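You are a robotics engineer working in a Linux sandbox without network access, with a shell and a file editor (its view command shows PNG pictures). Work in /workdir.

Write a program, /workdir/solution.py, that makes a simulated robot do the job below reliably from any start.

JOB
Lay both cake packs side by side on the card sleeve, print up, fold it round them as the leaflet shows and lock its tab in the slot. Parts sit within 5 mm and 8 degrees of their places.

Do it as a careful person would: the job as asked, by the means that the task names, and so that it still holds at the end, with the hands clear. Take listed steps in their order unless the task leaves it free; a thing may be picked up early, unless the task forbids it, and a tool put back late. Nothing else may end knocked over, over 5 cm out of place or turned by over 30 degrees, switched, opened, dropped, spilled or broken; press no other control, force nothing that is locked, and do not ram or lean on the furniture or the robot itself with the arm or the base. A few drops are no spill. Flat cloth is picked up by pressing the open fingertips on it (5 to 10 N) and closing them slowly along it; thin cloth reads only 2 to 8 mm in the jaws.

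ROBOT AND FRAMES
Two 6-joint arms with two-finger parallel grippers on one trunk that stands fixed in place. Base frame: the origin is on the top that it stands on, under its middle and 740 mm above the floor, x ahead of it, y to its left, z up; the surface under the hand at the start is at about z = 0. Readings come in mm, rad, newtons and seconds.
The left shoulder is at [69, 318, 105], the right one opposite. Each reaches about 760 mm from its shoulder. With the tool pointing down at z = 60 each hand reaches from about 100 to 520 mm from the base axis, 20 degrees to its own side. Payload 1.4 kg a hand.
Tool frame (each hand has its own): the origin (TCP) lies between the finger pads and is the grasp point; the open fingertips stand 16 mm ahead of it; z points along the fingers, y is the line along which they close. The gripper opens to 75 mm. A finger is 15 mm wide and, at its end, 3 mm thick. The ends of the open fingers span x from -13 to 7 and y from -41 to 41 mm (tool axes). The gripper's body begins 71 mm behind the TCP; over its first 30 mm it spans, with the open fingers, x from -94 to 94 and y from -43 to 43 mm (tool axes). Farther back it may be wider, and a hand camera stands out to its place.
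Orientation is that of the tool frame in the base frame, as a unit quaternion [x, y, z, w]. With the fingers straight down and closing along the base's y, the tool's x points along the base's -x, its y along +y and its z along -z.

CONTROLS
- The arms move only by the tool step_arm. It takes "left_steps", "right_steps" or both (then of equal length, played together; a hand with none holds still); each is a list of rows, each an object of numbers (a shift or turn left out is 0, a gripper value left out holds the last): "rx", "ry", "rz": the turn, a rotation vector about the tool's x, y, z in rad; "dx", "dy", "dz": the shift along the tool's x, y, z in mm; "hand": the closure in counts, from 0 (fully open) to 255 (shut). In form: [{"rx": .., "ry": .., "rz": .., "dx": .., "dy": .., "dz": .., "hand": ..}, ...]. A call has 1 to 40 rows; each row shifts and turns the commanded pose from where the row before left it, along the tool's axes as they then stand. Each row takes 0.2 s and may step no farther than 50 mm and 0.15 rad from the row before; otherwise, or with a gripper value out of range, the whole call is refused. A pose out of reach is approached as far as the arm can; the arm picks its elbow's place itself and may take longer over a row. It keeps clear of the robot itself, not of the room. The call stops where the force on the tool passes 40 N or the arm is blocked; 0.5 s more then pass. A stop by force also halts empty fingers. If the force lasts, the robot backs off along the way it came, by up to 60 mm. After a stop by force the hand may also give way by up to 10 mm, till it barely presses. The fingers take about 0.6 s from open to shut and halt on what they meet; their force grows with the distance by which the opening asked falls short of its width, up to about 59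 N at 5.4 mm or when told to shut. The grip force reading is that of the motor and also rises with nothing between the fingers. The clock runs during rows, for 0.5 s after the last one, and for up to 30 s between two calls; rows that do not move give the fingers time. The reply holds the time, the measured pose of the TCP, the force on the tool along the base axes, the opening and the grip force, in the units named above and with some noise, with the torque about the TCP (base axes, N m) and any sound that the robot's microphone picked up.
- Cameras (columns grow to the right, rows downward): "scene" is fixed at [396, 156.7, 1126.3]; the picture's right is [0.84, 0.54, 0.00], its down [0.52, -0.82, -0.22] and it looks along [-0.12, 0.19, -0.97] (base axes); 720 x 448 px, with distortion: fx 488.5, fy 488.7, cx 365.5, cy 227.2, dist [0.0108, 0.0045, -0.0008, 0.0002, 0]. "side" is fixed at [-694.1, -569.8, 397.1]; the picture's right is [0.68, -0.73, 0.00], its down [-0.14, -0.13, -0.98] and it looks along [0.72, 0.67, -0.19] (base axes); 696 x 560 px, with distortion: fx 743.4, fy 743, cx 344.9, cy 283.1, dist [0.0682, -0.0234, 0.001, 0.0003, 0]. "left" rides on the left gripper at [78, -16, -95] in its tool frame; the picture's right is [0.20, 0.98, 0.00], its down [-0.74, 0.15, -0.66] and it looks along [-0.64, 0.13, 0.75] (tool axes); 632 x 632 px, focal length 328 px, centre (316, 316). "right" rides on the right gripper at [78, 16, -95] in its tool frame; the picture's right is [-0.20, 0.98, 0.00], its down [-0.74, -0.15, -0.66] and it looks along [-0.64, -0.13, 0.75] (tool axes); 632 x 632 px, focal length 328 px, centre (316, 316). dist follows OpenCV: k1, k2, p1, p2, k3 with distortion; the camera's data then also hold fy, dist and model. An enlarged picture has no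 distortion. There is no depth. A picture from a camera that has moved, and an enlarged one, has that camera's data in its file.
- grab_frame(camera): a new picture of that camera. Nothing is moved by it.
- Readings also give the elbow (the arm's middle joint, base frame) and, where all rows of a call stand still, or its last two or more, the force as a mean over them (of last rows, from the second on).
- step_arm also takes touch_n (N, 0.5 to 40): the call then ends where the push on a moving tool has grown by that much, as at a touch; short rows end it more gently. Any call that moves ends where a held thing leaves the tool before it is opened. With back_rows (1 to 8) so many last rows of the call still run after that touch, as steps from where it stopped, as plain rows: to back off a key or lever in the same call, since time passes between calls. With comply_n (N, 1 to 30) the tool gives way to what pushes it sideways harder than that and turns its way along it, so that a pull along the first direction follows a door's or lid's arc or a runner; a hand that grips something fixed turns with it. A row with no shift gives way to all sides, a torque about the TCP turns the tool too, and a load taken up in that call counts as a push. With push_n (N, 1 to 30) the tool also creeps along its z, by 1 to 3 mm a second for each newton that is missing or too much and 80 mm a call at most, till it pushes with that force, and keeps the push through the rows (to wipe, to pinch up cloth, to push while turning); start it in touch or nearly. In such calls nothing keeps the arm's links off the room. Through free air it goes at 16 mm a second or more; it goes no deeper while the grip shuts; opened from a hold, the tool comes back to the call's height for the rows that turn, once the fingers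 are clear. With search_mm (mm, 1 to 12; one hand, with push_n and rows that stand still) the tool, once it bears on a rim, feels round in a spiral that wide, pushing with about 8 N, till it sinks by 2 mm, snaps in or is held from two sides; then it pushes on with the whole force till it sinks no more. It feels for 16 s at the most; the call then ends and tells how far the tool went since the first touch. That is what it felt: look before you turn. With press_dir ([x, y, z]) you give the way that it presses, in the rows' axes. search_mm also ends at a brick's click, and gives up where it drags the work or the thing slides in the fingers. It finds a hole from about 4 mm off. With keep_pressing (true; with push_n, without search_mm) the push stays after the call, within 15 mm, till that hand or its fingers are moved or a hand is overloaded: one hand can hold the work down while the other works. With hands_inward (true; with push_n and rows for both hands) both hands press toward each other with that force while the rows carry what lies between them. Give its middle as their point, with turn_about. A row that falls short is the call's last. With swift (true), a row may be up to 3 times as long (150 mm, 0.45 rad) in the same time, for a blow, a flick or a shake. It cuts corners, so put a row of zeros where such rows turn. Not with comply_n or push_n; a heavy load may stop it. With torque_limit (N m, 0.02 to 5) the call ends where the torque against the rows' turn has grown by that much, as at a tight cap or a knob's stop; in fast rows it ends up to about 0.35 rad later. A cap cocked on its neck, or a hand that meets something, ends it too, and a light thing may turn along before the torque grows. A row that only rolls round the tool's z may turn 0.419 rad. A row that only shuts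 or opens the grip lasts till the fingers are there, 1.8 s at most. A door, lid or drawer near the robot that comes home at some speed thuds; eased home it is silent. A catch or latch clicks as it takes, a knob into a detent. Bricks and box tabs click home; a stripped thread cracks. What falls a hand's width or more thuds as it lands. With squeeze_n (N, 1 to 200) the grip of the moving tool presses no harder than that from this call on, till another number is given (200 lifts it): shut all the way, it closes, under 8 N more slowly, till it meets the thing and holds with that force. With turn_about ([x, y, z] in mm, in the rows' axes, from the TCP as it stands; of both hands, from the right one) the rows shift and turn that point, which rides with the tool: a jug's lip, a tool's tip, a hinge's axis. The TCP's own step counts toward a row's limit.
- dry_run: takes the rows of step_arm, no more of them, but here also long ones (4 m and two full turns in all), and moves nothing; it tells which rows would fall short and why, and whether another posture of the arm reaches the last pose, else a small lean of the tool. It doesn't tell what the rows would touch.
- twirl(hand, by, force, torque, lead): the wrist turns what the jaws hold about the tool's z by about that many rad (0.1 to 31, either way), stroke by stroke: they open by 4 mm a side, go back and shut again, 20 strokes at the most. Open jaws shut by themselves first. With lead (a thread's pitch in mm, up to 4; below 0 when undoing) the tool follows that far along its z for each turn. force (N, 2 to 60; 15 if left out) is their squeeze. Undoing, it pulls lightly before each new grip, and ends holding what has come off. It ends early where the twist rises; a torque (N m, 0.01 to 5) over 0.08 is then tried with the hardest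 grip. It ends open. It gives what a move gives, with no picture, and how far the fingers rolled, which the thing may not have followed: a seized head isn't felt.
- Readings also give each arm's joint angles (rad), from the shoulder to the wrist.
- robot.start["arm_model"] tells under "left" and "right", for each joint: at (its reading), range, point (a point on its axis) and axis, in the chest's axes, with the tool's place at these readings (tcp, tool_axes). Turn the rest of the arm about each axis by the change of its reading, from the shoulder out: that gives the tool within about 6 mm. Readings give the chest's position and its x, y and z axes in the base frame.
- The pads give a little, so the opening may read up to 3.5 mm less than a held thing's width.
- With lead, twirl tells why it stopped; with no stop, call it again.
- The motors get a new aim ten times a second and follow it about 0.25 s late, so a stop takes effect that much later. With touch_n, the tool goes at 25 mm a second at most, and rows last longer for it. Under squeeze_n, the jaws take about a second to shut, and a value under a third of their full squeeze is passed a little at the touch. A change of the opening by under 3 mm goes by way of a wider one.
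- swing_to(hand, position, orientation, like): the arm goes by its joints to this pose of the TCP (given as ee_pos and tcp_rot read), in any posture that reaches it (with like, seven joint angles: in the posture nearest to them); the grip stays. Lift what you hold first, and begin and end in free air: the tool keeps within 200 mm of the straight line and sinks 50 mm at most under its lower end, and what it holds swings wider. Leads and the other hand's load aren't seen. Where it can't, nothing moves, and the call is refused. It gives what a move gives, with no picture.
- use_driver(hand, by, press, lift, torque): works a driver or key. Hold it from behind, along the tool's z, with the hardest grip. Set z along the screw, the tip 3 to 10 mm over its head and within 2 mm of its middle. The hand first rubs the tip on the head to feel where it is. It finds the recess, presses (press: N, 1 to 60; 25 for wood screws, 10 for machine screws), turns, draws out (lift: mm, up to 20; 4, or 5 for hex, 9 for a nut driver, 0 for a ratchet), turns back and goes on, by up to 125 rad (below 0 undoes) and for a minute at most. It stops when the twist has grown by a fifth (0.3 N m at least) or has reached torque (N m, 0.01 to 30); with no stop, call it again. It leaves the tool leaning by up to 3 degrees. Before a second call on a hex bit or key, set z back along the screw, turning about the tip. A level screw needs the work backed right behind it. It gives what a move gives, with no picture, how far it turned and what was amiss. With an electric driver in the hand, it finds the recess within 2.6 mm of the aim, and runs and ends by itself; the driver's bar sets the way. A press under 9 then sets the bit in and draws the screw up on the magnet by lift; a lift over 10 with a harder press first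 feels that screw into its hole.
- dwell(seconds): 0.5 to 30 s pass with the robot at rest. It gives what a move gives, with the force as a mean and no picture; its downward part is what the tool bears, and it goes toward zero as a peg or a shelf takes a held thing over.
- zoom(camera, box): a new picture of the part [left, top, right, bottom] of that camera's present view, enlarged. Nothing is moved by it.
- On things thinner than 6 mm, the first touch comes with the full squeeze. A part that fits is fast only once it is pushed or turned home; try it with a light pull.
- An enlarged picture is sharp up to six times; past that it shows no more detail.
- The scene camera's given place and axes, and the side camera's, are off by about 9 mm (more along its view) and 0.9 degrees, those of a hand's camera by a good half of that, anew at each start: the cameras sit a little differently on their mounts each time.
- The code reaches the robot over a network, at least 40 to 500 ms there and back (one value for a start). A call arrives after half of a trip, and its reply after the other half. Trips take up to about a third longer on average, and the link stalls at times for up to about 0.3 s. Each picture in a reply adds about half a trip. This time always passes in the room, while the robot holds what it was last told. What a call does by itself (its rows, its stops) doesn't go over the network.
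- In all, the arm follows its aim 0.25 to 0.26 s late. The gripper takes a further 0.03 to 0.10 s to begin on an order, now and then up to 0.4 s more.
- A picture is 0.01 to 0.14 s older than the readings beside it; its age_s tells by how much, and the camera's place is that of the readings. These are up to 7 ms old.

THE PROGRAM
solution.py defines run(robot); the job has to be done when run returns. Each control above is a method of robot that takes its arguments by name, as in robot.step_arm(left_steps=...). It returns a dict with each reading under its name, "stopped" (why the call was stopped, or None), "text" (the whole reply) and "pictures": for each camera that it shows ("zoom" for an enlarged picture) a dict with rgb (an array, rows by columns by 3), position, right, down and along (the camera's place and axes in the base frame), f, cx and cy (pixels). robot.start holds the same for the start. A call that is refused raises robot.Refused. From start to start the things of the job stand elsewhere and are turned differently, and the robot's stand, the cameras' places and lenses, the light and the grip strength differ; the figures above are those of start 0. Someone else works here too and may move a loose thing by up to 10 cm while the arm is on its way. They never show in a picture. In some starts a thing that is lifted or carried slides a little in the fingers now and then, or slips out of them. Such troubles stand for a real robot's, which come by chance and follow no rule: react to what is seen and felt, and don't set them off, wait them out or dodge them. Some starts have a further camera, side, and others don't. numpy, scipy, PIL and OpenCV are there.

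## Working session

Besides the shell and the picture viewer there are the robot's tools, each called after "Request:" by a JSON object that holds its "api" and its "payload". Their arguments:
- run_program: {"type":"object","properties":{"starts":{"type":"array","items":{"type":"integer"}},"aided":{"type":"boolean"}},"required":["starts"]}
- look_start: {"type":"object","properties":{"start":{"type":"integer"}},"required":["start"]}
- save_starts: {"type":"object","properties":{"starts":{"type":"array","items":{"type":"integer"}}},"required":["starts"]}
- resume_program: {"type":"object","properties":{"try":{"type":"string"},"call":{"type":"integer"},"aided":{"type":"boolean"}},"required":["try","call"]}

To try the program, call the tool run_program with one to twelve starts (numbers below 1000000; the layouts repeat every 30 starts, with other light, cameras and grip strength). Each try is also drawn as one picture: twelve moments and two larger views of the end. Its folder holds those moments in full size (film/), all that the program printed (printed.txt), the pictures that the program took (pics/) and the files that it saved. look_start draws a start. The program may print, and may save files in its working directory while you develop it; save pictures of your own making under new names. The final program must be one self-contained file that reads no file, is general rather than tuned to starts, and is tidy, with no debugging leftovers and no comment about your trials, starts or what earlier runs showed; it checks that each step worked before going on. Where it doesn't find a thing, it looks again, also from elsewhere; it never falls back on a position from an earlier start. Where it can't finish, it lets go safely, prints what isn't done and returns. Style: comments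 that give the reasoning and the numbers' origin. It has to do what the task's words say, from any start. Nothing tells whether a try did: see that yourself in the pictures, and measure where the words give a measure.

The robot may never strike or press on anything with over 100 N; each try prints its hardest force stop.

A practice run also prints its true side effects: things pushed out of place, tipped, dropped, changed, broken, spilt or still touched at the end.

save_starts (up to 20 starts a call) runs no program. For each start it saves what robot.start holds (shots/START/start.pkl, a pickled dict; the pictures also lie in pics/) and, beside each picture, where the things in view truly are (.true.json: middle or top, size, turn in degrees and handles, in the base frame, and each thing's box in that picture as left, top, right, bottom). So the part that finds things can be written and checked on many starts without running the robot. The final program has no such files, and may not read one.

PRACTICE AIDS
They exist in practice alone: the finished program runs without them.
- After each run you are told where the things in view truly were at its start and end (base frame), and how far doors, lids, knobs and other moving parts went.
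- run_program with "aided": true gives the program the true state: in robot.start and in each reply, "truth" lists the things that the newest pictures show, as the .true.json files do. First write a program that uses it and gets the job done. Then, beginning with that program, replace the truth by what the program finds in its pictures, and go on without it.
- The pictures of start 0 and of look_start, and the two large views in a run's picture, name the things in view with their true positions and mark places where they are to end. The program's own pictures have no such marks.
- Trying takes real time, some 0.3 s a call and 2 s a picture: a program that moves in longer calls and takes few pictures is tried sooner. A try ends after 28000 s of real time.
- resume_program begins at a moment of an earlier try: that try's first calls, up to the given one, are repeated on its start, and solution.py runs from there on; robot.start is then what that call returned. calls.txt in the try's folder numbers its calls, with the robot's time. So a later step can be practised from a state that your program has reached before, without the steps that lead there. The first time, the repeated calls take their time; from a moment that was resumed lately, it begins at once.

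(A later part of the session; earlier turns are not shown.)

Request:
{"api": "run_program", "payload": {"starts": [13,14,15,16,17,18,19,20,21,22,23,24], "aided": true}}

```text
start 13: the program ran to its end; ended at 512 s after 195 calls; force stops 0; side effects: none; picture: runs/045_start13/film.png
truly, at the start (base frame, mm): card sleeve middle [237.0, 332.0, 1.0], turned -143.0 degrees; cake pack middle [342.0, 441.0, 20.0], turned 118.0 degrees; cake pack middle [431.0, 338.0, 20.0], turned -102.0 degrees; card sleeve side wall middle [171.0, 283.0, 1.0], turned to -0.0 degrees (shut 90.0, open 0.0); twin pack leaflet middle [292.0, 51.0, 133.0], turned -140.0 degrees; card sleeve top panel middle [111.0, 238.0, 1.0], turned to -0.0 degrees (shut 90.0, open 0.0); card sleeve tab wall middle [52.0, 194.0, 8.0], turned to 20.0 degrees (shut 90.0, open 0.0)
truly, at the end (base frame, mm): card sleeve middle [437.0, 506.0, 1.0], turned 131.0 degrees; cake pack middle [414.0, 532.0, 22.0], turned 41.0 degrees; cake pack middle [445.0, 492.0, 22.0], turned 41.0 degrees; card sleeve side wall middle [395.0, 553.0, 23.0], turned to 82.9 degrees (shut 90.0, open 0.0); card sleeve top panel middle [429.0, 515.0, 44.0], turned to 96.9 degrees (shut 90.0, open 0.0); card sleeve tab wall middle [465.0, 473.0, 23.0], turned to 83.4 degrees (shut 90.0, open 0.0); twin pack leaflet middle [292.0, 51.0, 133.0], turned -140.0 degrees
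truly, parts that move: card sleeve side wall turns from 90 (shut) to 0 (open) degrees: -0 at the start, -0.1 to 92.6 on the way, 82.9 at the end; card sleeve top panel turns from 90 (shut) to 0 (open) degrees: -0 at the start, -0 to 96.9 on the way, 96.9 at the end; card sleeve tab wall turns from 90 (shut) to 0 (open) degrees: 20 at the start, 19.5 to 137.5 on the way, 83.4 at the end
Both packs are in the sleeve, and its tab is locked.
END 195 calls 1030s T[437 506 131] f[83, 97, 83] P(34.7,0.3,22/90) P(-15.8,3.1,22/90) | B[451 511 131] f[82 97 83] P(34.8,-1.1,22/90) P(-14.4,2.0,22/90)

start 14: the program ran to its end; ended at 550 s after 229 calls; force stops 0; side effects: none; picture: runs/045_start14/film.png
truly, at the start (base frame, mm): card sleeve middle [101.0, 138.0, 1.0], turned -120.0 degrees; cake pack middle [265.0, 219.0, 20.0], turned -147.0 degrees; cake pack middle [272.0, 417.0, 20.0], turned -161.0 degrees; twin pack leaflet middle [257.0, -39.0, 133.0], turned -138.0 degrees; card sleeve tab wall middle [-16.0, -61.0, 8.0], turned to 20.0 degrees (shut 90.0, open 0.0); card sleeve top panel middle [21.0, 3.0, 1.0], turned to -0.0 degrees (shut 90.0, open 0.0); card sleeve side wall middle [59.0, 67.0, 1.0], turned to -0.0 degrees (shut 90.0, open 0.0)
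truly, at the end (base frame, mm): card sleeve middle [443.0, 398.0, 1.0], turned 121.0 degrees; cake pack middle [450.0, 382.0, 22.0], turned -149.0 degrees; cake pack middle [426.0, 426.0, 22.0], turned -149.0 degrees; twin pack leaflet middle [257.0, -39.0, 133.0], turned -138.0 degrees; card sleeve tab wall middle [465.0, 360.0, 23.0], turned to 88.2 degrees (shut 90.0, open 0.0); card sleeve top panel middle [438.0, 406.0, 44.0], turned to 93.1 degrees (shut 90.0, open 0.0); card sleeve side wall middle [411.0, 452.0, 23.0], turned to 86.8 degrees (shut 90.0, open 0.0)
truly, parts that move: card sleeve tab wall turns from 90 (shut) to 0 (open) degrees: 20 at the start, 19.8 to 138.8 on the way, 88.2 at the end; card sleeve top panel turns from 90 (shut) to 0 (open) degrees: -0 at the start, -0.3 to 93.1 on the way, 93.1 at the end; card sleeve side wall turns from 90 (shut) to 0 (open) degrees: -0 at the start, -0 to 95.5 on the way, 86.8 at the end
Setback: stopped in row 3 (left hand): the held thing left the tool; the commanded pose is now the measured one
Both packs are in the sleeve, and its tab is locked.
END 229 calls 1107s T[443 398 121] f[87, 93, 88] P(-17.3,2.2,22/90) P(32.8,0.2,22/90) | B[435 391 121] f[86 93 87] P(32.3,-0.8,22/90) P(-17.8,1.0,22/90)

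start 15: the program ran to its end; ended at 429 s after 189 calls; force stops 0; side effects: none; picture: runs/045_start15/film.png
truly, at the start (base frame, mm): card sleeve middle [227.0, 326.0, 1.0], turned -158.0 degrees; cake pack middle [307.0, 492.0, 20.0], turned -89.0 degrees; cake pack middle [528.0, 436.0, 20.0], turned 62.0 degrees; card sleeve side wall middle [151.0, 295.0, 1.0], turned to -0.0 degrees (shut 90.0, open 0.0); card sleeve top panel middle [81.0, 266.0, 1.0], turned to -0.0 degrees (shut 90.0, open 0.0); twin pack leaflet middle [342.0, 126.0, 133.0], turned -136.0 degrees; card sleeve tab wall middle [13.0, 238.0, 8.0], turned to 20.0 degrees (shut 90.0, open 0.0)
truly, at the end (base frame, mm): card sleeve middle [439.0, 536.0, 1.0], turned 142.0 degrees; cake pack middle [452.0, 527.0, 22.0], turned -128.0 degrees; cake pack middle [412.0, 557.0, 22.0], turned 52.0 degrees; card sleeve top panel middle [429.0, 543.0, 44.0], turned to 97.0 degrees (shut 90.0, open 0.0); card sleeve side wall middle [390.0, 575.0, 23.0], turned to 82.9 degrees (shut 90.0, open 0.0); card sleeve tab wall middle [474.0, 508.0, 23.0], turned to 82.4 degrees (shut 90.0, open 0.0); twin pack leaflet middle [342.0, 126.0, 133.0], turned -136.0 degrees
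truly, parts that move: card sleeve side wall turns from 90 (shut) to 0 (open) degrees: -0 at the start, -0.1 to 95.7 on the way, 82.9 at the end; card sleeve top panel turns from 90 (shut) to 0 (open) degrees: -0 at the start, -0.1 to 97 on the way, 97 at the end; card sleeve tab wall turns from 90 (shut) to 0 (open) degrees: 20 at the start, 19.8 to 138.3 on the way, 82.4 at the end
Both packs are in the sleeve, and its tab is locked.
END 189 calls 965s T[439 536 142] f[83, 97, 82] P(-15.8,-0.9,22/90) P(34.2,0.1,22/90) | B[442 536 142] f[82 98 82] P(35.1,-0.9,22/90) P(-15.1,-1.7,22/90)

start 16: the program ran to its end; ended at 596 s after 261 calls; force stops 0; side effects: none; picture: runs/045_start16/film.png
truly, at the start (base frame, mm): card sleeve middle [266.0, 244.0, 1.0], turned -150.0 degrees; cake pack middle [323.0, 477.0, 20.0], turned -58.0 degrees; cake pack middle [594.0, 417.0, 20.0], turned 93.0 degrees; twin pack leaflet middle [459.0, 61.0, 133.0], turned -121.0 degrees; card sleeve side wall middle [195.0, 203.0, 1.0], turned to -0.0 degrees (shut 90.0, open 0.0); card sleeve top panel middle [129.0, 166.0, 1.0], turned to -0.0 degrees (shut 90.0, open 0.0); card sleeve tab wall middle [65.0, 129.0, 8.0], turned to 20.0 degrees (shut 90.0, open 0.0)
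truly, at the end (base frame, mm): card sleeve middle [446.0, 521.0, 1.0], turned 126.0 degrees; cake pack middle [424.0, 547.0, 22.0], turned -144.0 degrees; cake pack middle [454.0, 507.0, 22.0], turned 36.0 degrees; card sleeve tab wall middle [471.0, 486.0, 24.0], turned to 85.3 degrees (shut 90.0, open 0.0); card sleeve top panel middle [439.0, 531.0, 45.0], turned to 95.4 degrees (shut 90.0, open 0.0); card sleeve side wall middle [409.0, 573.0, 23.0], turned to 84.2 degrees (shut 90.0, open 0.0); twin pack leaflet middle [459.0, 61.0, 133.0], turned -121.0 degrees
truly, parts that move: card sleeve side wall turns from 90 (shut) to 0 (open) degrees: -0 at the start, -0.3 to 92.3 on the way, 84.2 at the end; card sleeve top panel turns from 90 (shut) to 0 (open) degrees: -0 at the start, -0 to 95.4 on the way, 95.4 at the end; card sleeve tab wall turns from 90 (shut) to 0 (open) degrees: 20 at the start, 16.4 to 137.9 on the way, 85.3 at the end
Setback: a pack is not to be found
Setback: a pack is not to be found
Both packs are in the sleeve, and its tab is locked.
END 261 calls 1096s T[446 521 126] f[84, 95, 85] P(34.0,2.5,22/90) P(-16.0,1.8,22/90) | B[446 514 126] f[84 95 86] P(-16.3,1.2,22/90) P(33.8,2.0,22/90)

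start 17: the program ran to its end; ended at 512 s after 224 calls; force stops 0; side effects: none; picture: runs/045_start17/film.png
truly, at the start (base frame, mm): card sleeve middle [226.0, 260.0, 1.0], turned -108.0 degrees; cake pack middle [271.0, 432.0, 20.0], turned 108.0 degrees; cake pack middle [411.0, 528.0, 20.0], turned -11.0 degrees; card sleeve tab wall middle [154.0, 40.0, 8.0], turned to 20.0 degrees (shut 90.0, open 0.0); twin pack leaflet middle [433.0, 90.0, 133.0], turned -144.0 degrees; card sleeve side wall middle [200.0, 182.0, 1.0], turned to -0.0 degrees (shut 90.0, open 0.0); card sleeve top panel middle [177.0, 110.0, 1.0], turned to -0.0 degrees (shut 90.0, open 0.0)
truly, at the end (base frame, mm): card sleeve middle [459.0, 505.0, 1.0], turned 124.0 degrees; cake pack middle [439.0, 533.0, 22.0], turned 34.0 degrees; cake pack middle [470.0, 493.0, 22.0], turned 34.0 degrees; card sleeve tab wall middle [484.0, 468.0, 23.0], turned to 82.5 degrees (shut 90.0, open 0.0); card sleeve top panel middle [453.0, 515.0, 44.0], turned to 96.6 degrees (shut 90.0, open 0.0); card sleeve side wall middle [424.0, 557.0, 23.0], turned to 83.3 degrees (shut 90.0, open 0.0); twin pack leaflet middle [433.0, 90.0, 133.0], turned -144.0 degrees
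truly, parts that move: card sleeve tab wall turns from 90 (shut) to 0 (open) degrees: 20 at the start, 19.2 to 140 on the way, 82.5 at the end; card sleeve side wall turns from 90 (shut) to 0 (open) degrees: -0 at the start, -0.1 to 92.7 on the way, 83.3 at the end; card sleeve top panel turns from 90 (shut) to 0 (open) degrees: -0 at the start, -0.1 to 96.6 on the way, 96.6 at the end
Both packs are in the sleeve, and its tab is locked.
END 224 calls 1065s T[459 505 124] f[83, 97, 82] P(34.4,0.9,22/90) P(-16.1,-2.4,22/90) | B[452 513 124] f[82 97 82] P(35.3,0.3,22/90) P(-15.4,-2.3,22/90)

start 18: the program ran to its end; ended at 396 s after 179 calls; force stops 0; side effects: none; picture: runs/045_start18/film.png
truly, at the start (base frame, mm): card sleeve middle [197.0, 407.0, 1.0], turned -106.0 degrees; cake pack middle [362.0, 257.0, 20.0], turned -36.0 degrees; cake pack middle [424.0, 450.0, 20.0], turned -51.0 degrees; twin pack leaflet middle [360.0, -29.0, 133.0], turned -139.0 degrees; card sleeve side wall middle [174.0, 328.0, 1.0], turned to -0.0 degrees (shut 90.0, open 0.0); card sleeve top panel middle [153.0, 256.0, 1.0], turned to -0.0 degrees (shut 90.0, open 0.0)
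truly, at the end (base frame, mm): card sleeve middle [446.0, 499.0, 1.0], turned 138.0 degrees; cake pack middle [458.0, 488.0, 22.0], turned 48.0 degrees; cake pack middle [420.0, 521.0, 22.0], turned 48.0 degrees; twin pack leaflet middle [360.0, -29.0, 133.0], turned -139.0 degrees; card sleeve side wall middle [400.0, 541.0, 23.0], turned to 83.1 degrees (shut 90.0, open 0.0); card sleeve top panel middle [437.0, 507.0, 44.0], turned to 96.7 degrees (shut 90.0, open 0.0); card sleeve tab wall middle [478.0, 470.0, 23.0], turned to 84.5 degrees (shut 90.0, open 0.0)
truly, parts that move: card sleeve side wall turns from 90 (shut) to 0 (open) degrees: -0 at the start, -0 to 92.9 on the way, 83.1 at the end; card sleeve top panel turns from 90 (shut) to 0 (open) degrees: -0 at the start, -0.2 to 96.7 on the way, 96.7 at the end; card sleeve tab wall turns from 90 (shut) to 0 (open) degrees: 20 at the start, 19.7 to 138.9 on the way, 84.5 at the end
Both packs are in the sleeve, and its tab is locked.
END 179 calls 876s T[446 499 138] f[83, 97, 84] P(-16.3,0.1,22/90) P(34.0,1.0,22/90) | B[460 497 138] f[82 97 85] P(-14.2,-0.7,22/90) P(35.3,0.9,22/90)

start 19: the program ran to its end; ended at 608 s after 261 calls; force stops 0; side effects: none; picture: runs/045_start19/film.png
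truly, at the start (base frame, mm): card sleeve middle [70.0, -131.0, 1.0], turned 100.0 degrees; cake pack middle [191.0, -403.0, 20.0], turned 115.0 degrees; cake pack middle [46.0, -511.0, 20.0], turned -34.0 degrees; card sleeve tab wall middle [29.0, 97.0, 8.0], turned to 20.0 degrees (shut 90.0, open 0.0)
truly, at the end (base frame, mm): card sleeve middle [12.0, -663.0, 1.0], turned 2.0 degrees; cake pack middle [-4.0, -663.0, 22.0], turned -88.0 degrees; cake pack middle [45.0, -660.0, 22.0], turned -88.0 degrees; card sleeve top panel middle [23.0, -662.0, 44.0], turned to 96.1 degrees (shut 90.0, open 0.0); card sleeve tab wall middle [-33.0, -665.0, 23.0], turned to 83.1 degrees (shut 90.0, open 0.0); card sleeve side wall middle [74.0, -660.0, 23.0], turned to 83.8 degrees (shut 90.0, open 0.0); twin pack leaflet middle [-189.0, -217.0, 133.0], turned 96.0 degrees
truly, parts that move: card sleeve tab wall turns from 90 (shut) to 0 (open) degrees: 20 at the start, 19.5 to 139.7 on the way, 83.1 at the end; card sleeve side wall turns from 90 (shut) to 0 (open) degrees: -0 at the start, -0.1 to 93 on the way, 83.8 at the end; card sleeve top panel turns from 90 (shut) to 0 (open) degrees: -0 at the start, -0.4 to 96.1 on the way, 96.1 at the end
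Setback: right hand out of reach, approached as far as the arm can: row 26 (row 26: the arm would meet the robot's body
Setback: stopped in row 15 (right hand): the held thing left the tool; the commanded pose is now the measured one
Both packs are in the sleeve, and its tab is locked.
END 261 calls 1244s T[  12 -663    2] f[84, 96, 83] P(-16.0,0.6,22/90) P(33.1,1.8,22/90) | B[   9 -659    3] f[82 97 83] P(-14.0,-0.1,22/91) P(35.3,0.7,22/90)

start 20: the program ran to its end; ended at 375 s after 171 calls; force stops 0; side effects: none; picture: runs/045_start20/film.png
truly, at the start (base frame, mm): card sleeve middle [237.0, 248.0, 1.0], turned 174.0 degrees; cake pack middle [347.0, 428.0, 20.0], turned 173.0 degrees; cake pack middle [448.0, 574.0, 20.0], turned 142.0 degrees; twin pack leaflet middle [405.0, 79.0, 133.0], turned -133.0 degrees; card sleeve side wall middle [155.0, 256.0, 1.0], turned to -0.0 degrees (shut 90.0, open 0.0); card sleeve top panel middle [80.0, 264.0, 1.0], turned to -0.0 degrees (shut 90.0, open 0.0); card sleeve tab wall middle [7.0, 271.0, 8.0], turned to 20.0 degrees (shut 90.0, open 0.0)
truly, at the end (base frame, mm): card sleeve middle [360.0, 437.0, 1.0], turned 113.0 degrees; cake pack middle [346.0, 469.0, 22.0], turned -157.0 degrees; cake pack middle [367.0, 423.0, 22.0], turned -157.0 degrees; card sleeve tab wall middle [377.0, 396.0, 23.0], turned to 83.9 degrees (shut 90.0, open 0.0); card sleeve top panel middle [356.0, 448.0, 44.0], turned to 95.3 degrees (shut 90.0, open 0.0); twin pack leaflet middle [405.0, 79.0, 133.0], turned -133.0 degrees; card sleeve side wall middle [336.0, 495.0, 23.0], turned to 84.6 degrees (shut 90.0, open 0.0)
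truly, parts that move: card sleeve side wall turns from 90 (shut) to 0 (open) degrees: -0 at the start, -0 to 94.5 on the way, 84.6 at the end; card sleeve top panel turns from 90 (shut) to 0 (open) degrees: -0 at the start, -0.1 to 95.3 on the way, 95.3 at the end; card sleeve tab wall turns from 90 (shut) to 0 (open) degrees: 20 at the start, 19.9 to 140.1 on the way, 83.9 at the end
Both packs are in the sleeve, and its tab is locked.
END 171 calls 856s T[360 437 113] f[85, 95, 84] P(34.9,0.4,22/90) P(-15.6,-1.0,22/90) | B[360 443 112] f[84 96 83] P(-16.0,-1.2,22/90) P(34.9,0.2,22/90)

start 21: the program ran to its end; ended at 253 s after 86 calls; force stops 0; side effects: none; picture: runs/045_start21/film.png
truly, at the start (base frame, mm): card sleeve middle [134.0, 188.0, 1.0], turned -92.0 degrees; cake pack middle [221.0, 357.0, 20.0], turned 124.0 degrees; cake pack middle [279.0, 547.0, 20.0], turned -89.0 degrees; card sleeve tab wall middle [127.0, -43.0, 8.0], turned to 20.0 degrees (shut 90.0, open 0.0); twin pack leaflet middle [425.0, 227.0, 133.0], turned -94.0 degrees; card sleeve top panel middle [129.0, 31.0, 1.0], turned to -0.0 degrees (shut 90.0, open 0.0)
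truly, at the end (base frame, mm): card sleeve middle [170.0, 396.0, 1.0], turned -90.0 degrees; cake pack middle [258.0, 257.0, 20.0], turned 94.0 degrees; cake pack middle [279.0, 547.0, 20.0], turned -89.0 degrees; card sleeve side wall middle [170.0, 314.0, 1.0], turned to -0.0 degrees (shut 90.0, open 0.0); card sleeve top panel middle [171.0, 239.0, 1.0], turned to 0.0 degrees (shut 90.0, open 0.0); card sleeve tab wall middle [171.0, 165.0, 8.0], turned to 19.7 degrees (shut 90.0, open 0.0); twin pack leaflet middle [425.0, 227.0, 133.0], turned -94.0 degrees
truly, parts that move: card sleeve tab wall turns from 90 (shut) to 0 (open) degrees: 20 at the start, 19.7 to 20 on the way, 19.7 at the end; card sleeve top panel turns from 90 (shut) to 0 (open) degrees: -0 at the start, -0 to 0.2 on the way, 0 at the end; card sleeve side wall turns from 90 (shut) to 0 (open) degrees: -0 at the start, -0.3 to -0 on the way, -0 at the end
Setback: left hand out of reach, approached as far as the arm can: row 29 (row 29: the arm would meet the robot's body;
Setback: the hand did not get there
Setback: the hand is held back
Setback: the hand is held back
Setback: the hand is held back
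Setback: the hand did not get there
Setback: the hand did not get there
Setback: the hand did not get there
Setback: the hand did not get there
Setback: the hand did not get there
Giving up, as it kept going wrong. Not done: making room for the fold, laying the packs on the sleeve, drawing the packs together, folding and locking, taking the hand away.
END 86 calls 615s T[170 396 -90] f[0, 0, 20] P(139.0,88.0,20/4) P(-151.0,109.0,20/1) | B[175 425 -89] f[ 0  0 18] P(176.0,87.7,20/4) P(-114.1,109.5,20/0)

start 22: the program ran to its end; ended at 431 s after 187 calls; force stops 0; side effects: none; picture: runs/045_start22/film.png
truly, at the start (base frame, mm): card sleeve middle [226.0, 321.0, 1.0], turned 143.0 degrees; cake pack middle [398.0, 350.0, 20.0], turned 122.0 degrees; cake pack middle [343.0, 544.0, 20.0], turned 8.0 degrees; card sleeve tab wall middle [42.0, 461.0, 8.0], turned to 20.0 degrees (shut 90.0, open 0.0); card sleeve top panel middle [100.0, 417.0, 1.0], turned to -0.0 degrees (shut 90.0, open 0.0); card sleeve side wall middle [160.0, 371.0, 1.0], turned to -0.0 degrees (shut 90.0, open 0.0); twin pack leaflet middle [451.0, 51.0, 133.0], turned -139.0 degrees
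truly, at the end (base frame, mm): card sleeve middle [442.0, 495.0, 1.0], turned 117.0 degrees; cake pack middle [423.0, 524.0, 22.0], turned -153.0 degrees; cake pack middle [448.0, 481.0, 22.0], turned 27.0 degrees; twin pack leaflet middle [451.0, 51.0, 133.0], turned -139.0 degrees; card sleeve tab wall middle [462.0, 456.0, 23.0], turned to 83.1 degrees (shut 90.0, open 0.0); card sleeve top panel middle [436.0, 506.0, 44.0], turned to 97.0 degrees (shut 90.0, open 0.0); card sleeve side wall middle [413.0, 551.0, 23.0], turned to 82.9 degrees (shut 90.0, open 0.0)
truly, parts that move: card sleeve tab wall turns from 90 (shut) to 0 (open) degrees: 20 at the start, 19.9 to 138.8 on the way, 83.1 at the end; card sleeve top panel turns from 90 (shut) to 0 (open) degrees: -0 at the start, -0.2 to 97 on the way, 97 at the end; card sleeve side wall turns from 90 (shut) to 0 (open) degrees: -0 at the start, -0 to 95.7 on the way, 82.9 at the end
Both packs are in the sleeve, and its tab is locked.
END 187 calls 973s T[442 495 117] f[83, 97, 83] P(34.5,3.8,22/90) P(-15.2,1.0,22/90) | B[435 498 117] f[82 98 83] P(35.4,2.6,22/90) P(-14.2,-0.1,22/90)

start 23: the program ran to its end; ended at 821 s after 344 calls; force stops 0; side effects: none; picture: runs/045_start23/film.png
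truly, at the start (base frame, mm): card sleeve middle [162.0, 171.0, 1.0], turned -178.0 degrees; cake pack middle [233.0, 328.0, 20.0], turned -167.0 degrees; cake pack middle [371.0, 417.0, 20.0], turned -95.0 degrees; twin pack leaflet middle [416.0, 67.0, 133.0], turned -147.0 degrees; card sleeve side wall middle [80.0, 168.0, 1.0], turned to -0.0 degrees (shut 90.0, open 0.0); card sleeve top panel middle [5.0, 166.0, 1.0], turned to -0.0 degrees (shut 90.0, open 0.0)
truly, at the end (base frame, mm): card sleeve middle [479.0, 512.0, 1.0], turned 120.0 degrees; cake pack middle [485.0, 498.0, 22.0], turned -150.0 degrees; cake pack middle [462.0, 542.0, 22.0], turned -150.0 degrees; card sleeve top panel middle [473.0, 523.0, 44.0], turned to 97.2 degrees (shut 90.0, open 0.0); card sleeve side wall middle [447.0, 567.0, 23.0], turned to 82.7 degrees (shut 90.0, open 0.0); card sleeve tab wall middle [501.0, 474.0, 23.0], turned to 81.5 degrees (shut 90.0, open 0.0); twin pack leaflet middle [416.0, 67.0, 133.0], turned -147.0 degrees
truly, parts that move: card sleeve side wall turns from 90 (shut) to 0 (open) degrees: -0 at the start, -0.1 to 82.8 on the way, 82.7 at the end; card sleeve top panel turns from 90 (shut) to 0 (open) degrees: -0 at the start, -0.3 to 113.3 on the way, 97.2 at the end; card sleeve tab wall turns from 90 (shut) to 0 (open) degrees: 20 at the start, 9 to 140.8 on the way, 81.5 at the end
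Setback: the tab cannot be made out
Setback: the tab did not lock
Setback: the tab did not lock
Both packs are in the sleeve, and its tab is locked.
END 344 calls 1666s T[479 512 120] f[83, 97, 82] P(-15.1,1.8,22/90) P(34.5,-0.3,22/90) | B[493 505 120] f[82 97 82] P(34.9,-0.6,22/90) P(-14.7,0.8,22/90)

start 24: the program ran to its end; ended at 499 s after 204 calls; force stops 0; side effects: none; picture: runs/045_start24/film.png
truly, at the start (base frame, mm): card sleeve middle [239.0, 244.0, 1.0], turned 131.0 degrees; cake pack middle [264.0, 397.0, 20.0], turned -53.0 degrees; cake pack middle [372.0, 430.0, 20.0], turned -41.0 degrees; card sleeve tab wall middle [86.0, 418.0, 8.0], turned to 20.0 degrees (shut 90.0, open 0.0); twin pack leaflet middle [361.0, -6.0, 133.0], turned -145.0 degrees; card sleeve top panel middle [135.0, 362.0, 1.0], turned to -0.0 degrees (shut 90.0, open 0.0); card sleeve side wall middle [184.0, 306.0, 1.0], turned to -0.0 degrees (shut 90.0, open 0.0)
truly, at the end (base frame, mm): card sleeve middle [482.0, 454.0, 1.0], turned 120.0 degrees; cake pack middle [489.0, 440.0, 22.0], turned -150.0 degrees; cake pack middle [465.0, 485.0, 22.0], turned 30.0 degrees; card sleeve tab wall middle [503.0, 416.0, 23.0], turned to 81.4 degrees (shut 90.0, open 0.0); card sleeve top panel middle [475.0, 465.0, 44.0], turned to 97.3 degrees (shut 90.0, open 0.0); card sleeve side wall middle [450.0, 509.0, 23.0], turned to 82.7 degrees (shut 90.0, open 0.0); twin pack leaflet middle [361.0, -6.0, 133.0], turned -145.0 degrees
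truly, parts that move: card sleeve tab wall turns from 90 (shut) to 0 (open) degrees: 20 at the start, 19.7 to 140.5 on the way, 81.4 at the end; card sleeve top panel turns from 90 (shut) to 0 (open) degrees: -0 at the start, -0.1 to 97.3 on the way, 97.3 at the end; card sleeve side wall turns from 90 (shut) to 0 (open) degrees: -0 at the start, -0 to 91.2 on the way, 82.7 at the end
Both packs are in the sleeve, and its tab is locked.
END 204 calls 1017s T[482 454 120] f[83, 97, 81] P(-15.6,0.9,22/90) P(35.3,-0.8,22/90) | B[482 459 119] f[82 98 80] P(-15.1,0.1,22/90) P(35.3,-1.3,22/90)
```

```bash
cd /workdir; ls runs | tail -20; wc -l src/*.py; cat dev/log.sh; ls runs/045_start21*/ | head -100
```

```text
042_start6
042_start7
042_start8
042_start9
043_start11
043_start7
044_start11
044_start7
045_start13
045_start14
045_start15
045_start16
045_start17
045_start18
045_start19
045_start20
045_start21
045_start22
045_start23
045_start24
   182 src/a_geometry.py
   261 src/b_things.py
   378 src/c_belief.py
   398 src/d_plans.py
   101 src/e_motion.py
   256 src/f_cell.py
   459 src/g_job.py
  2035 total
#!/bin/bash
# usage: log.sh START [grep -v pattern] [cols]
d=$(ls -d /workdir/runs/*_start$1 | tail -1); echo $d; grep -Ev "${2:-travel miss}" $d/log.txt | cut -c1-${3:-210}
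calls.txt
ck010_bring_sleeve.pkl
ck042_bring_sleeve.pkl
ck050_bring_sleeve.pkl
ck057_bring_sleeve.pkl
ck064_bring_sleeve.pkl
film
film.png
lag.pkl
log.txt
ov002.jpg
ov004.jpg
ov006.jpg
ov008.jpg
ov010.jpg
ov013.jpg
ov019.jpg
ov027.jpg
ov029.jpg
ov038.jpg
ov042.jpg
ov045.jpg
ov050.jpg
ov052.jpg
ov057.jpg
ov059.jpg
ov064.jpg
ov066.jpg
ov076.jpg
pics
printed.txt
see002.pkl
see004.pkl
see006.pkl
see008.pkl
see010.pkl
see013.pkl
see019.pkl
see027.pkl
see029.pkl
see038.pkl
see042.pkl
see045.pkl
see050.pkl
see052.pkl
see057.pkl
see059.pkl
see064.pkl
see066.pkl
see076.pkl
solution.py
```

```bash
cd /workdir; cat runs/045_start21*/log.txt | cut -c1-220 | head -150
```

```text
room leaflet [323.5 230.7] -93.0 edges [592. 440. 104. 784.] offsets [0. 0. 0. 0. 0. 0.] shift [0. 0. 0.] true leaflet [329.2 233.7]
1 travel miss 3.0 lag [-7.  -4.2 -2.4 -0.9 -2.  -2. ] head [-1 -1 -1 -1 -1  1] err [-7.  -4.2 -2.4 -0.9 -2.  -2. ]
room leaflet [323.5 230.7] -93.0 edges [592. 440. 112. 784.] offsets [0. 0. 0. 0. 0. 0.] shift [0. 0. 0.] true leaflet [329.2 233.7]
2 see scene [0] ok[0] no[] [376   0   0]/[384   0   0] 1.2s jump[-4.4 -2.4  0. ] B[133 179 -91] f[ 0  0 20] P(181.0,-129.5,20/91) P(181.0,-129.5,20/91)
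        T[134 188 -92] f[-99, 0, 20] P(-171.9,81.0,20/36) P(-363.8,132.4,20/3)
2 see scene [1] ok[1] no[] [ 0 79  0]/[ 0 85  0] 0.5s jump[ 1.7 -3.8 -0. ] B[137 180 -91] f[ 0  0 20] P(-167.6,81.3,20/36) P(182.7,-133.5,20/91)
        T[134 188 -92] f[-99, 0, 20] P(-171.9,81.0,20/36) P(-363.8,132.4,20/3)
2 see scene [2] ok[2] no[] [ 0  0 87]/[ 0  0 87] 0.4s jump[ 2.  -2.1  0. ] B[139 182 -91] f[ 0  0 20] P(-167.7,81.3,20/36) P(-356.5,136.6,20/3)
        T[134 188 -92] f[-99, 0, 20] P(-171.9,81.0,20/36) P(-363.8,132.4,20/3)
3 travel miss 1.3 lag [-1.1  6.3 -2.4 -0.9 -5.1 -4.7] head [ 1  1  1 -1 -1 -1] err [-3.8  8.  -1.  -0.1 -3.3 -5.4]
4 see hand [0, 1, 2] ok[0, 1] no[] [172  19   0]/[174  19   0] 1.2s jump[ 9.2  7.  -4.4] B[138 184 -91] f[ 0  0 20] P(-169.7,80.1,20/36) P(-357.8,136.1,20/3)
        T[134 188 -92] f[0, 0, 20] P(-171.9,81.0,20/36) P(-363.8,132.4,20/3)
5 travel miss 1.6 lag [ 5.5  1.6  2.  -6.8 -2.7  4.2] head [ 1  1  1 -1 -1  1] err [ 6.1 -4.3  4.6 -5.9  0.6  5.6]
6 see hand [0, 1, 2] ok[0] no[] [121   0   0]/[121   0   0] 0.5s jump[-7.5  6.3  0.4] B[136 182 -91] f[ 0  0 20] P(-169.7,80.3,20/36) P(-357.7,136.2,20/3)
        T[134 188 -92] f[0, 0, 20] P(-171.9,81.0,20/36) P(-363.8,132.4,20/3)
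7 travel miss 1.0 lag [-1.9  2.5 -4.  -2.   2.6  4.5] head [-1  1 -1 -1  1  1] err [ 4.2 -0.9 -1.9  0.6  1.3  3.4]
8 see hand [0, 1, 2] ok[1, 2] no[] [  0 119  90]/[  0 143 107] 0.9s jump[-5.6  0.5 -0.5] B[136 182 -91] f[ 0  0 20] P(-169.7,80.4,20/36) P(-357.8,134.6,20/2)
        T[134 188 -92] f[0, 0, 20] P(-171.9,81.0,20/36) P(-363.8,132.4,20/3)
9 travel miss 0.7 lag [ 0.6  2.5 -3.2  0.3 -6.3 -0.7] head [ 1  1 -1 -1 -1  1] err [-1.6 -0.4 -0.2  2.8 -3.1 -3. ]
10 see hand [0, 1, 2] ok[0] no[] [186   0   0]/[192   0   0] 0.5s jump[-2.2 -0.6 -0.7] B[137 182 -91] f[ 0  0 20] P(-169.7,80.4,20/36) P(-357.8,134.7,20/2)
        T[134 188 -92] f[0, 0, 20] P(-171.9,81.0,20/36) P(-363.8,132.4,20/3)
room leaflet [326.4 225.7] -93.0 edges [600. 440. 104. 784.] offsets [-0.5 -1.7  2.3  0.1 -0.5 -1.9] shift [ 7.6 -0.5  1.7] true leaflet [329.2 233.7]
10 > bring_sleeve [196s]
plan [136.5 181.9] -91.0 -> [150.8 597.5] 169.0 room [-18.1  27.7] cam 1.0 len 788 aside [(0, array([259.5, 314. ,   1.6]))]
10 > pick_up [205s]
12 travel miss 1.4 lag [-1.9 -0.5  2.1 -4.1 -4.6  7.5] head [-1 -1  1 -1 -1  1] err [ 2.3  2.9  2.3 -2.1 -0.7  6. ]
13 see hand [0, 1, 2] ok[0, 1] no[] [109 104   0]/[109 104   5] 0.6s jump[-3.7 -0.1  5.7] B[138 181 -91] f[ 0  0 19] P(-169.9,81.7,20/36) P(-358.0,136.0,20/2)
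        T[134 188 -92] f[0, 0, 20] P(-171.9,81.0,20/36) P(-363.8,132.4,20/3)
14 settle 0.9 -> 0.9 in 0
15 settle 0.8 -> 0.8 in 0
17 < pick_up B[-184.7  100.5   46.2] A[-155.9   60.7   46.4] w49.1 miss2.8 F[0.3, -0.4, -1.5] T[134 188 -92] f[0, 0, 20] P(-171.9,80.0,43/36) P(-363.8,132.4,20/3)
18 travel miss 2.5 lag [-1.7 -0.7 -6.1 -3.2 -3.1 -3.4] head [ 1  1 -1 -1 -1 -1] err [-3.4 -4.5 -3.  -0.9  0.9  0.7]
19 see hand [0, 1, 2] ok[0, 1] no[] [87 59  0]/[87 62  0] 0.9s jump[ 0.9  0.  -0.1] B[138 181 -91] f[ 0  0 19] P(-130.1,119.6,38/5) P(-357.9,136.0,20/2)
        T[134 188 -92] f[0, 0, 20] P(-135.2,117.4,41/5) P(-363.8,132.4,20/3)
21 settle 2.0 -> 0.4 in 1
23 settle 2.9 -> 0.4 in 1
24 > release [282s]
26 < release B[-141.   150.9   52.1] A[-134.8   89.1   52.3] w62.1 miss2.1 F[0.2, 0.0, 0.4] T[134 188 -92] f[0, 0, 20] P(-139.2,118.2,20/6) P(-363.8,132.4,20/3)
27 see hand [0, 1, 2] ok[0, 1] no[] [ 69 104   0]/[ 69 104   0] 0.6s jump[-0.3  0.8  1.9] B[138 180 -91] f[ 0  0 19] P(-137.4,120.3,20/5) P(-357.6,137.8,20/2)
        T[134 188 -92] f[0, 0, 20] P(-139.2,118.2,20/6) P(-363.8,132.4,20/3)
plan [138.1 179.8] -91.0 -> [150.7 597.6] 169.0 room [-16.7  27.8] cam 1.0 len 782 aside []
27 > slide [298s]
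28 travel miss 1.3 lag [ 4.  -2.9  1.5 -4.1 -1.9  5. ] head [ 1  1 -1 -1 -1  1] err [ 3.1 -4.9  5.3 -1.6  2.   2.4]
29 see hand [0, 1, 2] ok[0] no[] [86  0  0]/[95  0  0] 0.5s jump[ 3.2 -0.9 -3.3] B[139 181 -91] f[ 0  0 19] P(-137.1,120.2,20/5) P(-357.3,137.2,20/2)
        T[134 188 -92] f[0, 0, 20] P(-139.2,118.2,20/6) P(-363.8,132.4,20/3)
29 > press [327s]
31 settle 2.8 -> 0.9 in 1
33 < press sunk 2.8 B[136.7 -14.5   4.5] A[190.5  16.5   5. ] w62.1 miss0.5 F[-0.4, -1.4, 9.6]
Setback: left hand out of reach, approached as far as the arm can: row 29 (row 29: the arm would meet the robot's body; short by 4.0 mm and 0.0 rad)
34 > let_go [343s]
36 < let_go B[ 99.  -21.1  42.2] A[158.6  14.8  31.8] w70.4 miss37.3 F[0.1, 0.5, 0.0] T[149 310 -89] f[0, 0, 20] P(-11.1,108.2,20/3) P(-234.7,134.1,20/180)
37 travel miss 35.6 lag [  11.6    2.8   -4.9  -86.5 -118.5   -8.7] head [-1 -1  1 -1  1  1] err [  15.1    4.5   -5.5  -84.  -120.8  -11.8]
38 see hand [0, 1, 2] ok[0, 1] no[] [149  37   0]/[149  37   0] 1.0s jump[-8.9  6.6  2.7] B[156 298 -89] f[ 0  0 19] P(-16.3,107.6,20/4) P(-234.9,131.9,20/0)
        T[149 310 -89] f[0, 0, 20] P(-11.1,108.2,20/3) P(-234.7,134.1,20/180)
39 travel miss 53.0 lag [  46.6   65.4   33.5  -10.1 -110.9  118.8] head [-1 -1  1 -1 -1 -1] err [  50.    68.    33.    -7.1 -107.4  122.7]
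Setback: the hand did not get there
39 > let_go [375s]
40 < let_go B[-249.2   68.2  110.6] A[-254.6  140.3  130.3] w75.0 miss52.7 F[0.7, 0.5, -0.2] T[149 310 -89] f[0, 0, 20] P(-11.1,108.2,20/3) P(-234.7,134.1,20/180)
41 travel miss 37.7 lag [ -10.4   39.2   58.9  -47.7 -149.4  -36.2] head [-1 -1  1  1 -1 -1] err [  -6.9   42.    58.3  -48.9 -145.8  -32.4]
42 see hand [0, 1, 2] ok[0, 1, 2] no[] [218  99  61]/[220  99  61] 1.6s jump[ 2.4 -0.2  0.3] B[156 301 -89] f[ 0  0 19] P(-12.2,107.8,20/3) P(-234.6,132.8,20/180)
        T[149 310 -89] f[0, 0, 20] P(-11.1,108.2,20/3) P(-234.7,134.1,20/180)
42 > bring_sleeve [397s]
plan [155.9 300.7] -89.0 -> [151.  597.9] 169.0 room [-126.3   28. ] cam 1.0 len 650 aside []
42 > slide [399s]
44 travel miss 38.6 lag [ 11.4 -20.4 -32.9 -75.9 -80.7 -10.5] head [ 1 -1  1 -1  1  1] err [ 10.  -17.9 -33.5 -73.3 -83.1 -13.5]
45 see hand [0, 1, 2] ok[0, 1] no[] [116  28   0]/[119  33   0] 1.3s jump[-0.6  1.7  0.1] B[155 300 -89] f[ 0  0 19] P(44.6,108.8,20/3) P(-234.6,132.9,20/180)
        T[149 310 -89] f[0, 0, 20] P(54.9,108.1,20/3) P(-234.7,134.1,20/180)
45 > press [421s]
Setback: the hand is held back
46 > let_go [424s]
48 < let_go B[108.9 -31.2  47.2] A[168.6   4.3  38.5] w70.0 miss33.9 F[-0.6, 0.3, -1.6] T[149 308 -89] f[0, 0, 20] P(52.9,108.1,20/3) P(-236.7,134.2,20/180)
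49 travel miss 29.9 lag [ -2.5 -40.7 -51.  -48.6 -50.4 -42.1] head [ 1  1 -1  1  1 -1] err [ -5.6 -42.3 -48.3 -52.2 -14.8 -38.3]
50 see hand [0, 1, 2] ok[0, 1, 2] no[] [160  48 101]/[163  48 101] 1.3s jump[-1.5 -1.5  0.4] B[156 300 -89] f[ 0  0 19] P(51.4,108.9,20/3) P(-237.2,131.6,20/180)
        T[149 308 -89] f[0, 0, 20] P(52.9,108.1,20/3) P(-236.7,134.2,20/180)
50 > bring_sleeve [440s]
plan [155.5 300.1] -89.0 -> [151.  597.9] 169.0 room [-127.1   28. ] cam 1.0 len 650 aside []
50 > slide [451s]
51 travel miss 32.7 lag [ 11.8 -18.9 -29.8 -78.1 -83.3  -4.8] head [-1 -1  1 -1 -1  1] err [ 15.3 -10.8 -22.5 -67.2 -80.4  -6.1]
52 see hand [0, 1, 2] ok[0, 1] no[] [123  32   0]/[127  32   0] 0.4s jump[-0.5  0.8 -0.2] B[155 300 -89] f[ 0  0 19] P(51.2,109.0,20/3) P(-237.5,131.7,20/180)
        T[149 308 -89] f[0, 0, 20] P(52.9,108.1,20/3) P(-236.7,134.2,20/180)
52 > press [466s]
Setback: the hand is held back
53 > let_go [468s]
55 < let_go B[113.5 -18.5  44.4] A[173.9  16.3  38.4] w70.0 miss25.4 F[-0.8, 0.3, -1.2] T[149 306 -89] f[0, 0, 20] P(50.9,108.1,20/3) P(-238.7,134.2,20/180)
56 travel miss 20.4 lag [ -4.8 -44.1 -51.1 -46.8 -53.2 -37.4] head [ 1  1 -1  1  1 -1] err [ -7.  -39.3 -40.6  -5.8 -13.  -21.5]
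57 see hand [0, 1, 2] ok[0, 1, 2] no[] [185  41 104]/[190  41 104] 1.2s jump[-1.8 -1.3  0.9] B[156 298 -89] f[ 0  0 19] P(49.5,108.5,20/3) P(-239.7,132.2,20/180)
        T[149 306 -89] f[0, 0, 20] P(50.9,108.1,20/3) P(-238.7,134.2,20/180)
57 > bring_sleeve [482s]
plan [155.9 297.9] -89.0 -> [151.  597.9] 169.0 room [-129.9   28. ] cam 1.0 len 651 aside []
57 > slide [485s]
58 travel miss 28.6 lag [  7.9 -29.4 -32.4 -71.1 -80.5  -6.5] head [-1 -1  1 -1 -1  1] err [  7.6 -18.4 -20.8 -53.2 -67.5  -7.1]
59 see hand [0, 1, 2] ok[0, 1] no[] [129  34   0]/[134  34   0] 0.5s jump[-0.9  1.2 -0.5] B[155 297 -89] f[ 0  0 19] P(49.3,108.6,20/3) P(-240.0,132.3,20/180)
        T[149 306 -89] f[0, 0, 20] P(50.9,108.1,20/3) P(-238.7,134.2,20/180)
59 > press [495s]
Setback: the hand is held back
60 > let_go [497s]
62 < let_go B[116.6 -17.9  45.9] A[177.2  16.7  40.7] w70.0 miss21.2 F[0.6, 0.1, -0.3] T[150 304 -89] f[0, 0, 20] P(48.9,107.2,20/3) P(-240.7,133.2,20/180)
63 travel miss 16.9 lag [ -4.6 -44.9 -49.2 -46.9 -48.6 -37.2] head [ 1  1 -1  1  1 -1] err [ -5.9 -34.8 -33.1  -3.4  -5.3 -16.2]
64 see hand [0, 1, 2] ok[0, 1, 2] no[] [194  39 104]/[201  39 104] 1.3s jump[-1.8 -1.1  0.7] B[157 296 -89] f[ 0  0 18] P(47.3,108.1,20/3) P(-242.1,131.7,20/180)
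        T[150 304 -89] f[0, 0, 20] P(48.9,107.2,20/3) P(-240.7,133.2,20/180)
64 > bring_sleeve [520s]
plan [156.6 295.8] -89.0 -> [151.  597.9] 169.0 room [-132.1   28. ] cam 1.0 len 652 aside []
64 > slide [530s]
65 travel miss 24.7 lag [  1.6 -27.1 -30.4 -76.6 -80.4  -7.6] head [-1 -1  1 -1 -1  1] err [ -0.1 -12.3 -15.4 -53.7 -59.9  -7.4]
66 see hand [0, 1, 2] ok[0, 1] no[] [144  40   0]/[152  40   0] 0.5s jump[-0.6  0.5 -0.3] B[156 295 -89] f[ 0  0 18] P(47.2,108.1,20/3) P(-242.0,131.7,20/180)
        T[150 304 -89] f[0, 0, 20] P(48.9,107.2,20/3) P(-240.7,133.2,20/180)
66 > press [542s]
70 settle 22.9 -> 1.8 in 3
72 < press sunk 1.6 B[138.3 -14.3   2.8] A[192.5  15.3   4.4] w61.8 miss1.2 F[-0.7, -1.6, 10.2]
73 dbg stroke [-123.9    1.5   -1. ] read [-161.7   37.6   -2.9] true [-102.7   20.8   -1. ] N12 way199 B[136.5 -14.6   5.9] A[191.1  14.7   2.4] w62.0 miss52.9 F[0.0, -0.4, -0.8] T[170 396 -90] f[0, 0, 20] P(139.0,88.0,
75 travel miss 21.5 lag [  13.4   17.3   -1.2  -64.1 -138.1  -25.5] head [ 1  1 -1  1  1 -1] err [ 12.6  25.9  19.  -20.8 -93.8  -1.4]
76 see hand [0, 1, 2] ok[0, 1, 2] no[] [179  53  26]/[179  53  26] 2.1s jump[-33.7  10.8   1. ] B[175 425 -89] f[ 0  0 18] P(176.0,87.7,20/4) P(-114.1,109.5,20/0)
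        T[170 396 -90] f[0, 0, 20] P(139.0,88.0,20/4) P(-151.0,109.0,20/1)
76 < slide B[75.1  9.5 87.4] A[144.5  31.2  69.3] w75.0 miss21.5 FNone T[170 396 -90] f[0, 0, 20] P(139.0,88.0,20/4) P(-151.0,109.0,20/1)
plan [174.9 424.9] -89.0 -> [149.7 601. ] 174.0 room [-37.6  28.2] cam 1.0 len 538 aside []
76 > slide [580s]
77 travel miss 57.8 lag [  35.9   57.1   78.7  -61.2 -126.2   39.6] head [-1 -1  1 -1 -1 -1] err [ 34.2  71.2  96.1 -35.1 -99.9  63.7]
Setback: the hand did not get there
77 > let_go [600s]
78 < let_go B[-63.9  13.6  75.7] A[ -4.8 -22.4  64.8] w70.0 miss57.9 F[-0.6, 0.0, -1.8] T[170 396 -90] f[0, 0, 20] P(139.0,88.0,20/4) P(-151.0,109.0,20/1)
79 travel miss 42.8 lag [ -62.2   27.2   75.4  -26.8 -152.   -26.5] head [ 1 -1 -1  1 -1  1] err [ -62.9   33.4   96.     8.9 -126.   -25.6]
Setback: the hand did not get there
79 > let_go [606s]
80 < let_go B[ -2.2  -4.2 168.5] A[ 70.4 -15.6 153.6] w75.0 miss43.0 F[0.5, 0.1, 0.1] T[170 396 -90] f[0, 0, 20] P(139.0,88.0,20/4) P(-151.0,109.0,20/1)
81 travel miss 42.3 lag [ -55.6   30.6   80.9  -25.  -149.6  -27.8] head [ 1 -1  1 -1 -1  1] err [ -56.3   36.8   98.4   -2.7 -123.6  -26.9]
Setback: the hand did not get there
81 > let_go [609s]
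82 < let_go B[ -0.8  -6.4 167.1] A[ 72.1 -17.2 152.9] w75.0 miss42.3 F[0.2, -0.1, 0.9] T[170 396 -90] f[0, 0, 20] P(139.0,88.0,20/4) P(-151.0,109.0,20/1)
83 travel miss 42.2 lag [ -56.3   31.    80.3  -24.8 -149.9  -28.5] head [ 1 -1  1 -1 -1  1] err [ -57.    37.3   97.9   -2.5 -123.8  -27.6]
Setback: the hand did not get there
83 > let_go [611s]
84 < let_go B[ -0.7  -6.4 167. ] A[ 72.2 -17.2 152.8] w75.0 miss42.2 F[0.1, 0.1, 0.3] T[170 396 -90] f[0, 0, 20] P(139.0,88.0,20/4) P(-151.0,109.0,20/1)
85 travel miss 42.2 lag [ -55.6   31.2   80.3  -25.1 -149.6  -27.8] head [ 1 -1  1 -1 -1  1] err [ -56.3   37.5   97.8   -2.7 -123.6  -26.9]
Setback: the hand did not get there
Giving up, as it kept going wrong. Not done: making room for the fold, laying the packs on the sleeve, drawing the packs together, folding and locking, taking the hand away.
85 > let_go [614s]
86 < let_go B[ -0.7  -6.5 166.9] A[ 72.2 -17.3 152.7] w75.0 miss42.1 F[0.2, 0.9, -0.2] T[170 396 -90] f[0, 0, 20] P(139.0,88.0,20/4) P(-151.0,109.0,20/1)
END 86 calls 615s T[170 396 -90] f[0, 0, 20] P(139.0,88.0,20/4) P(-151.0,109.0,20/1) | B[175 425 -89] f[ 0  0 18] P(176.0,87.7,20/4) P(-114.1,109.5,20/0)
```

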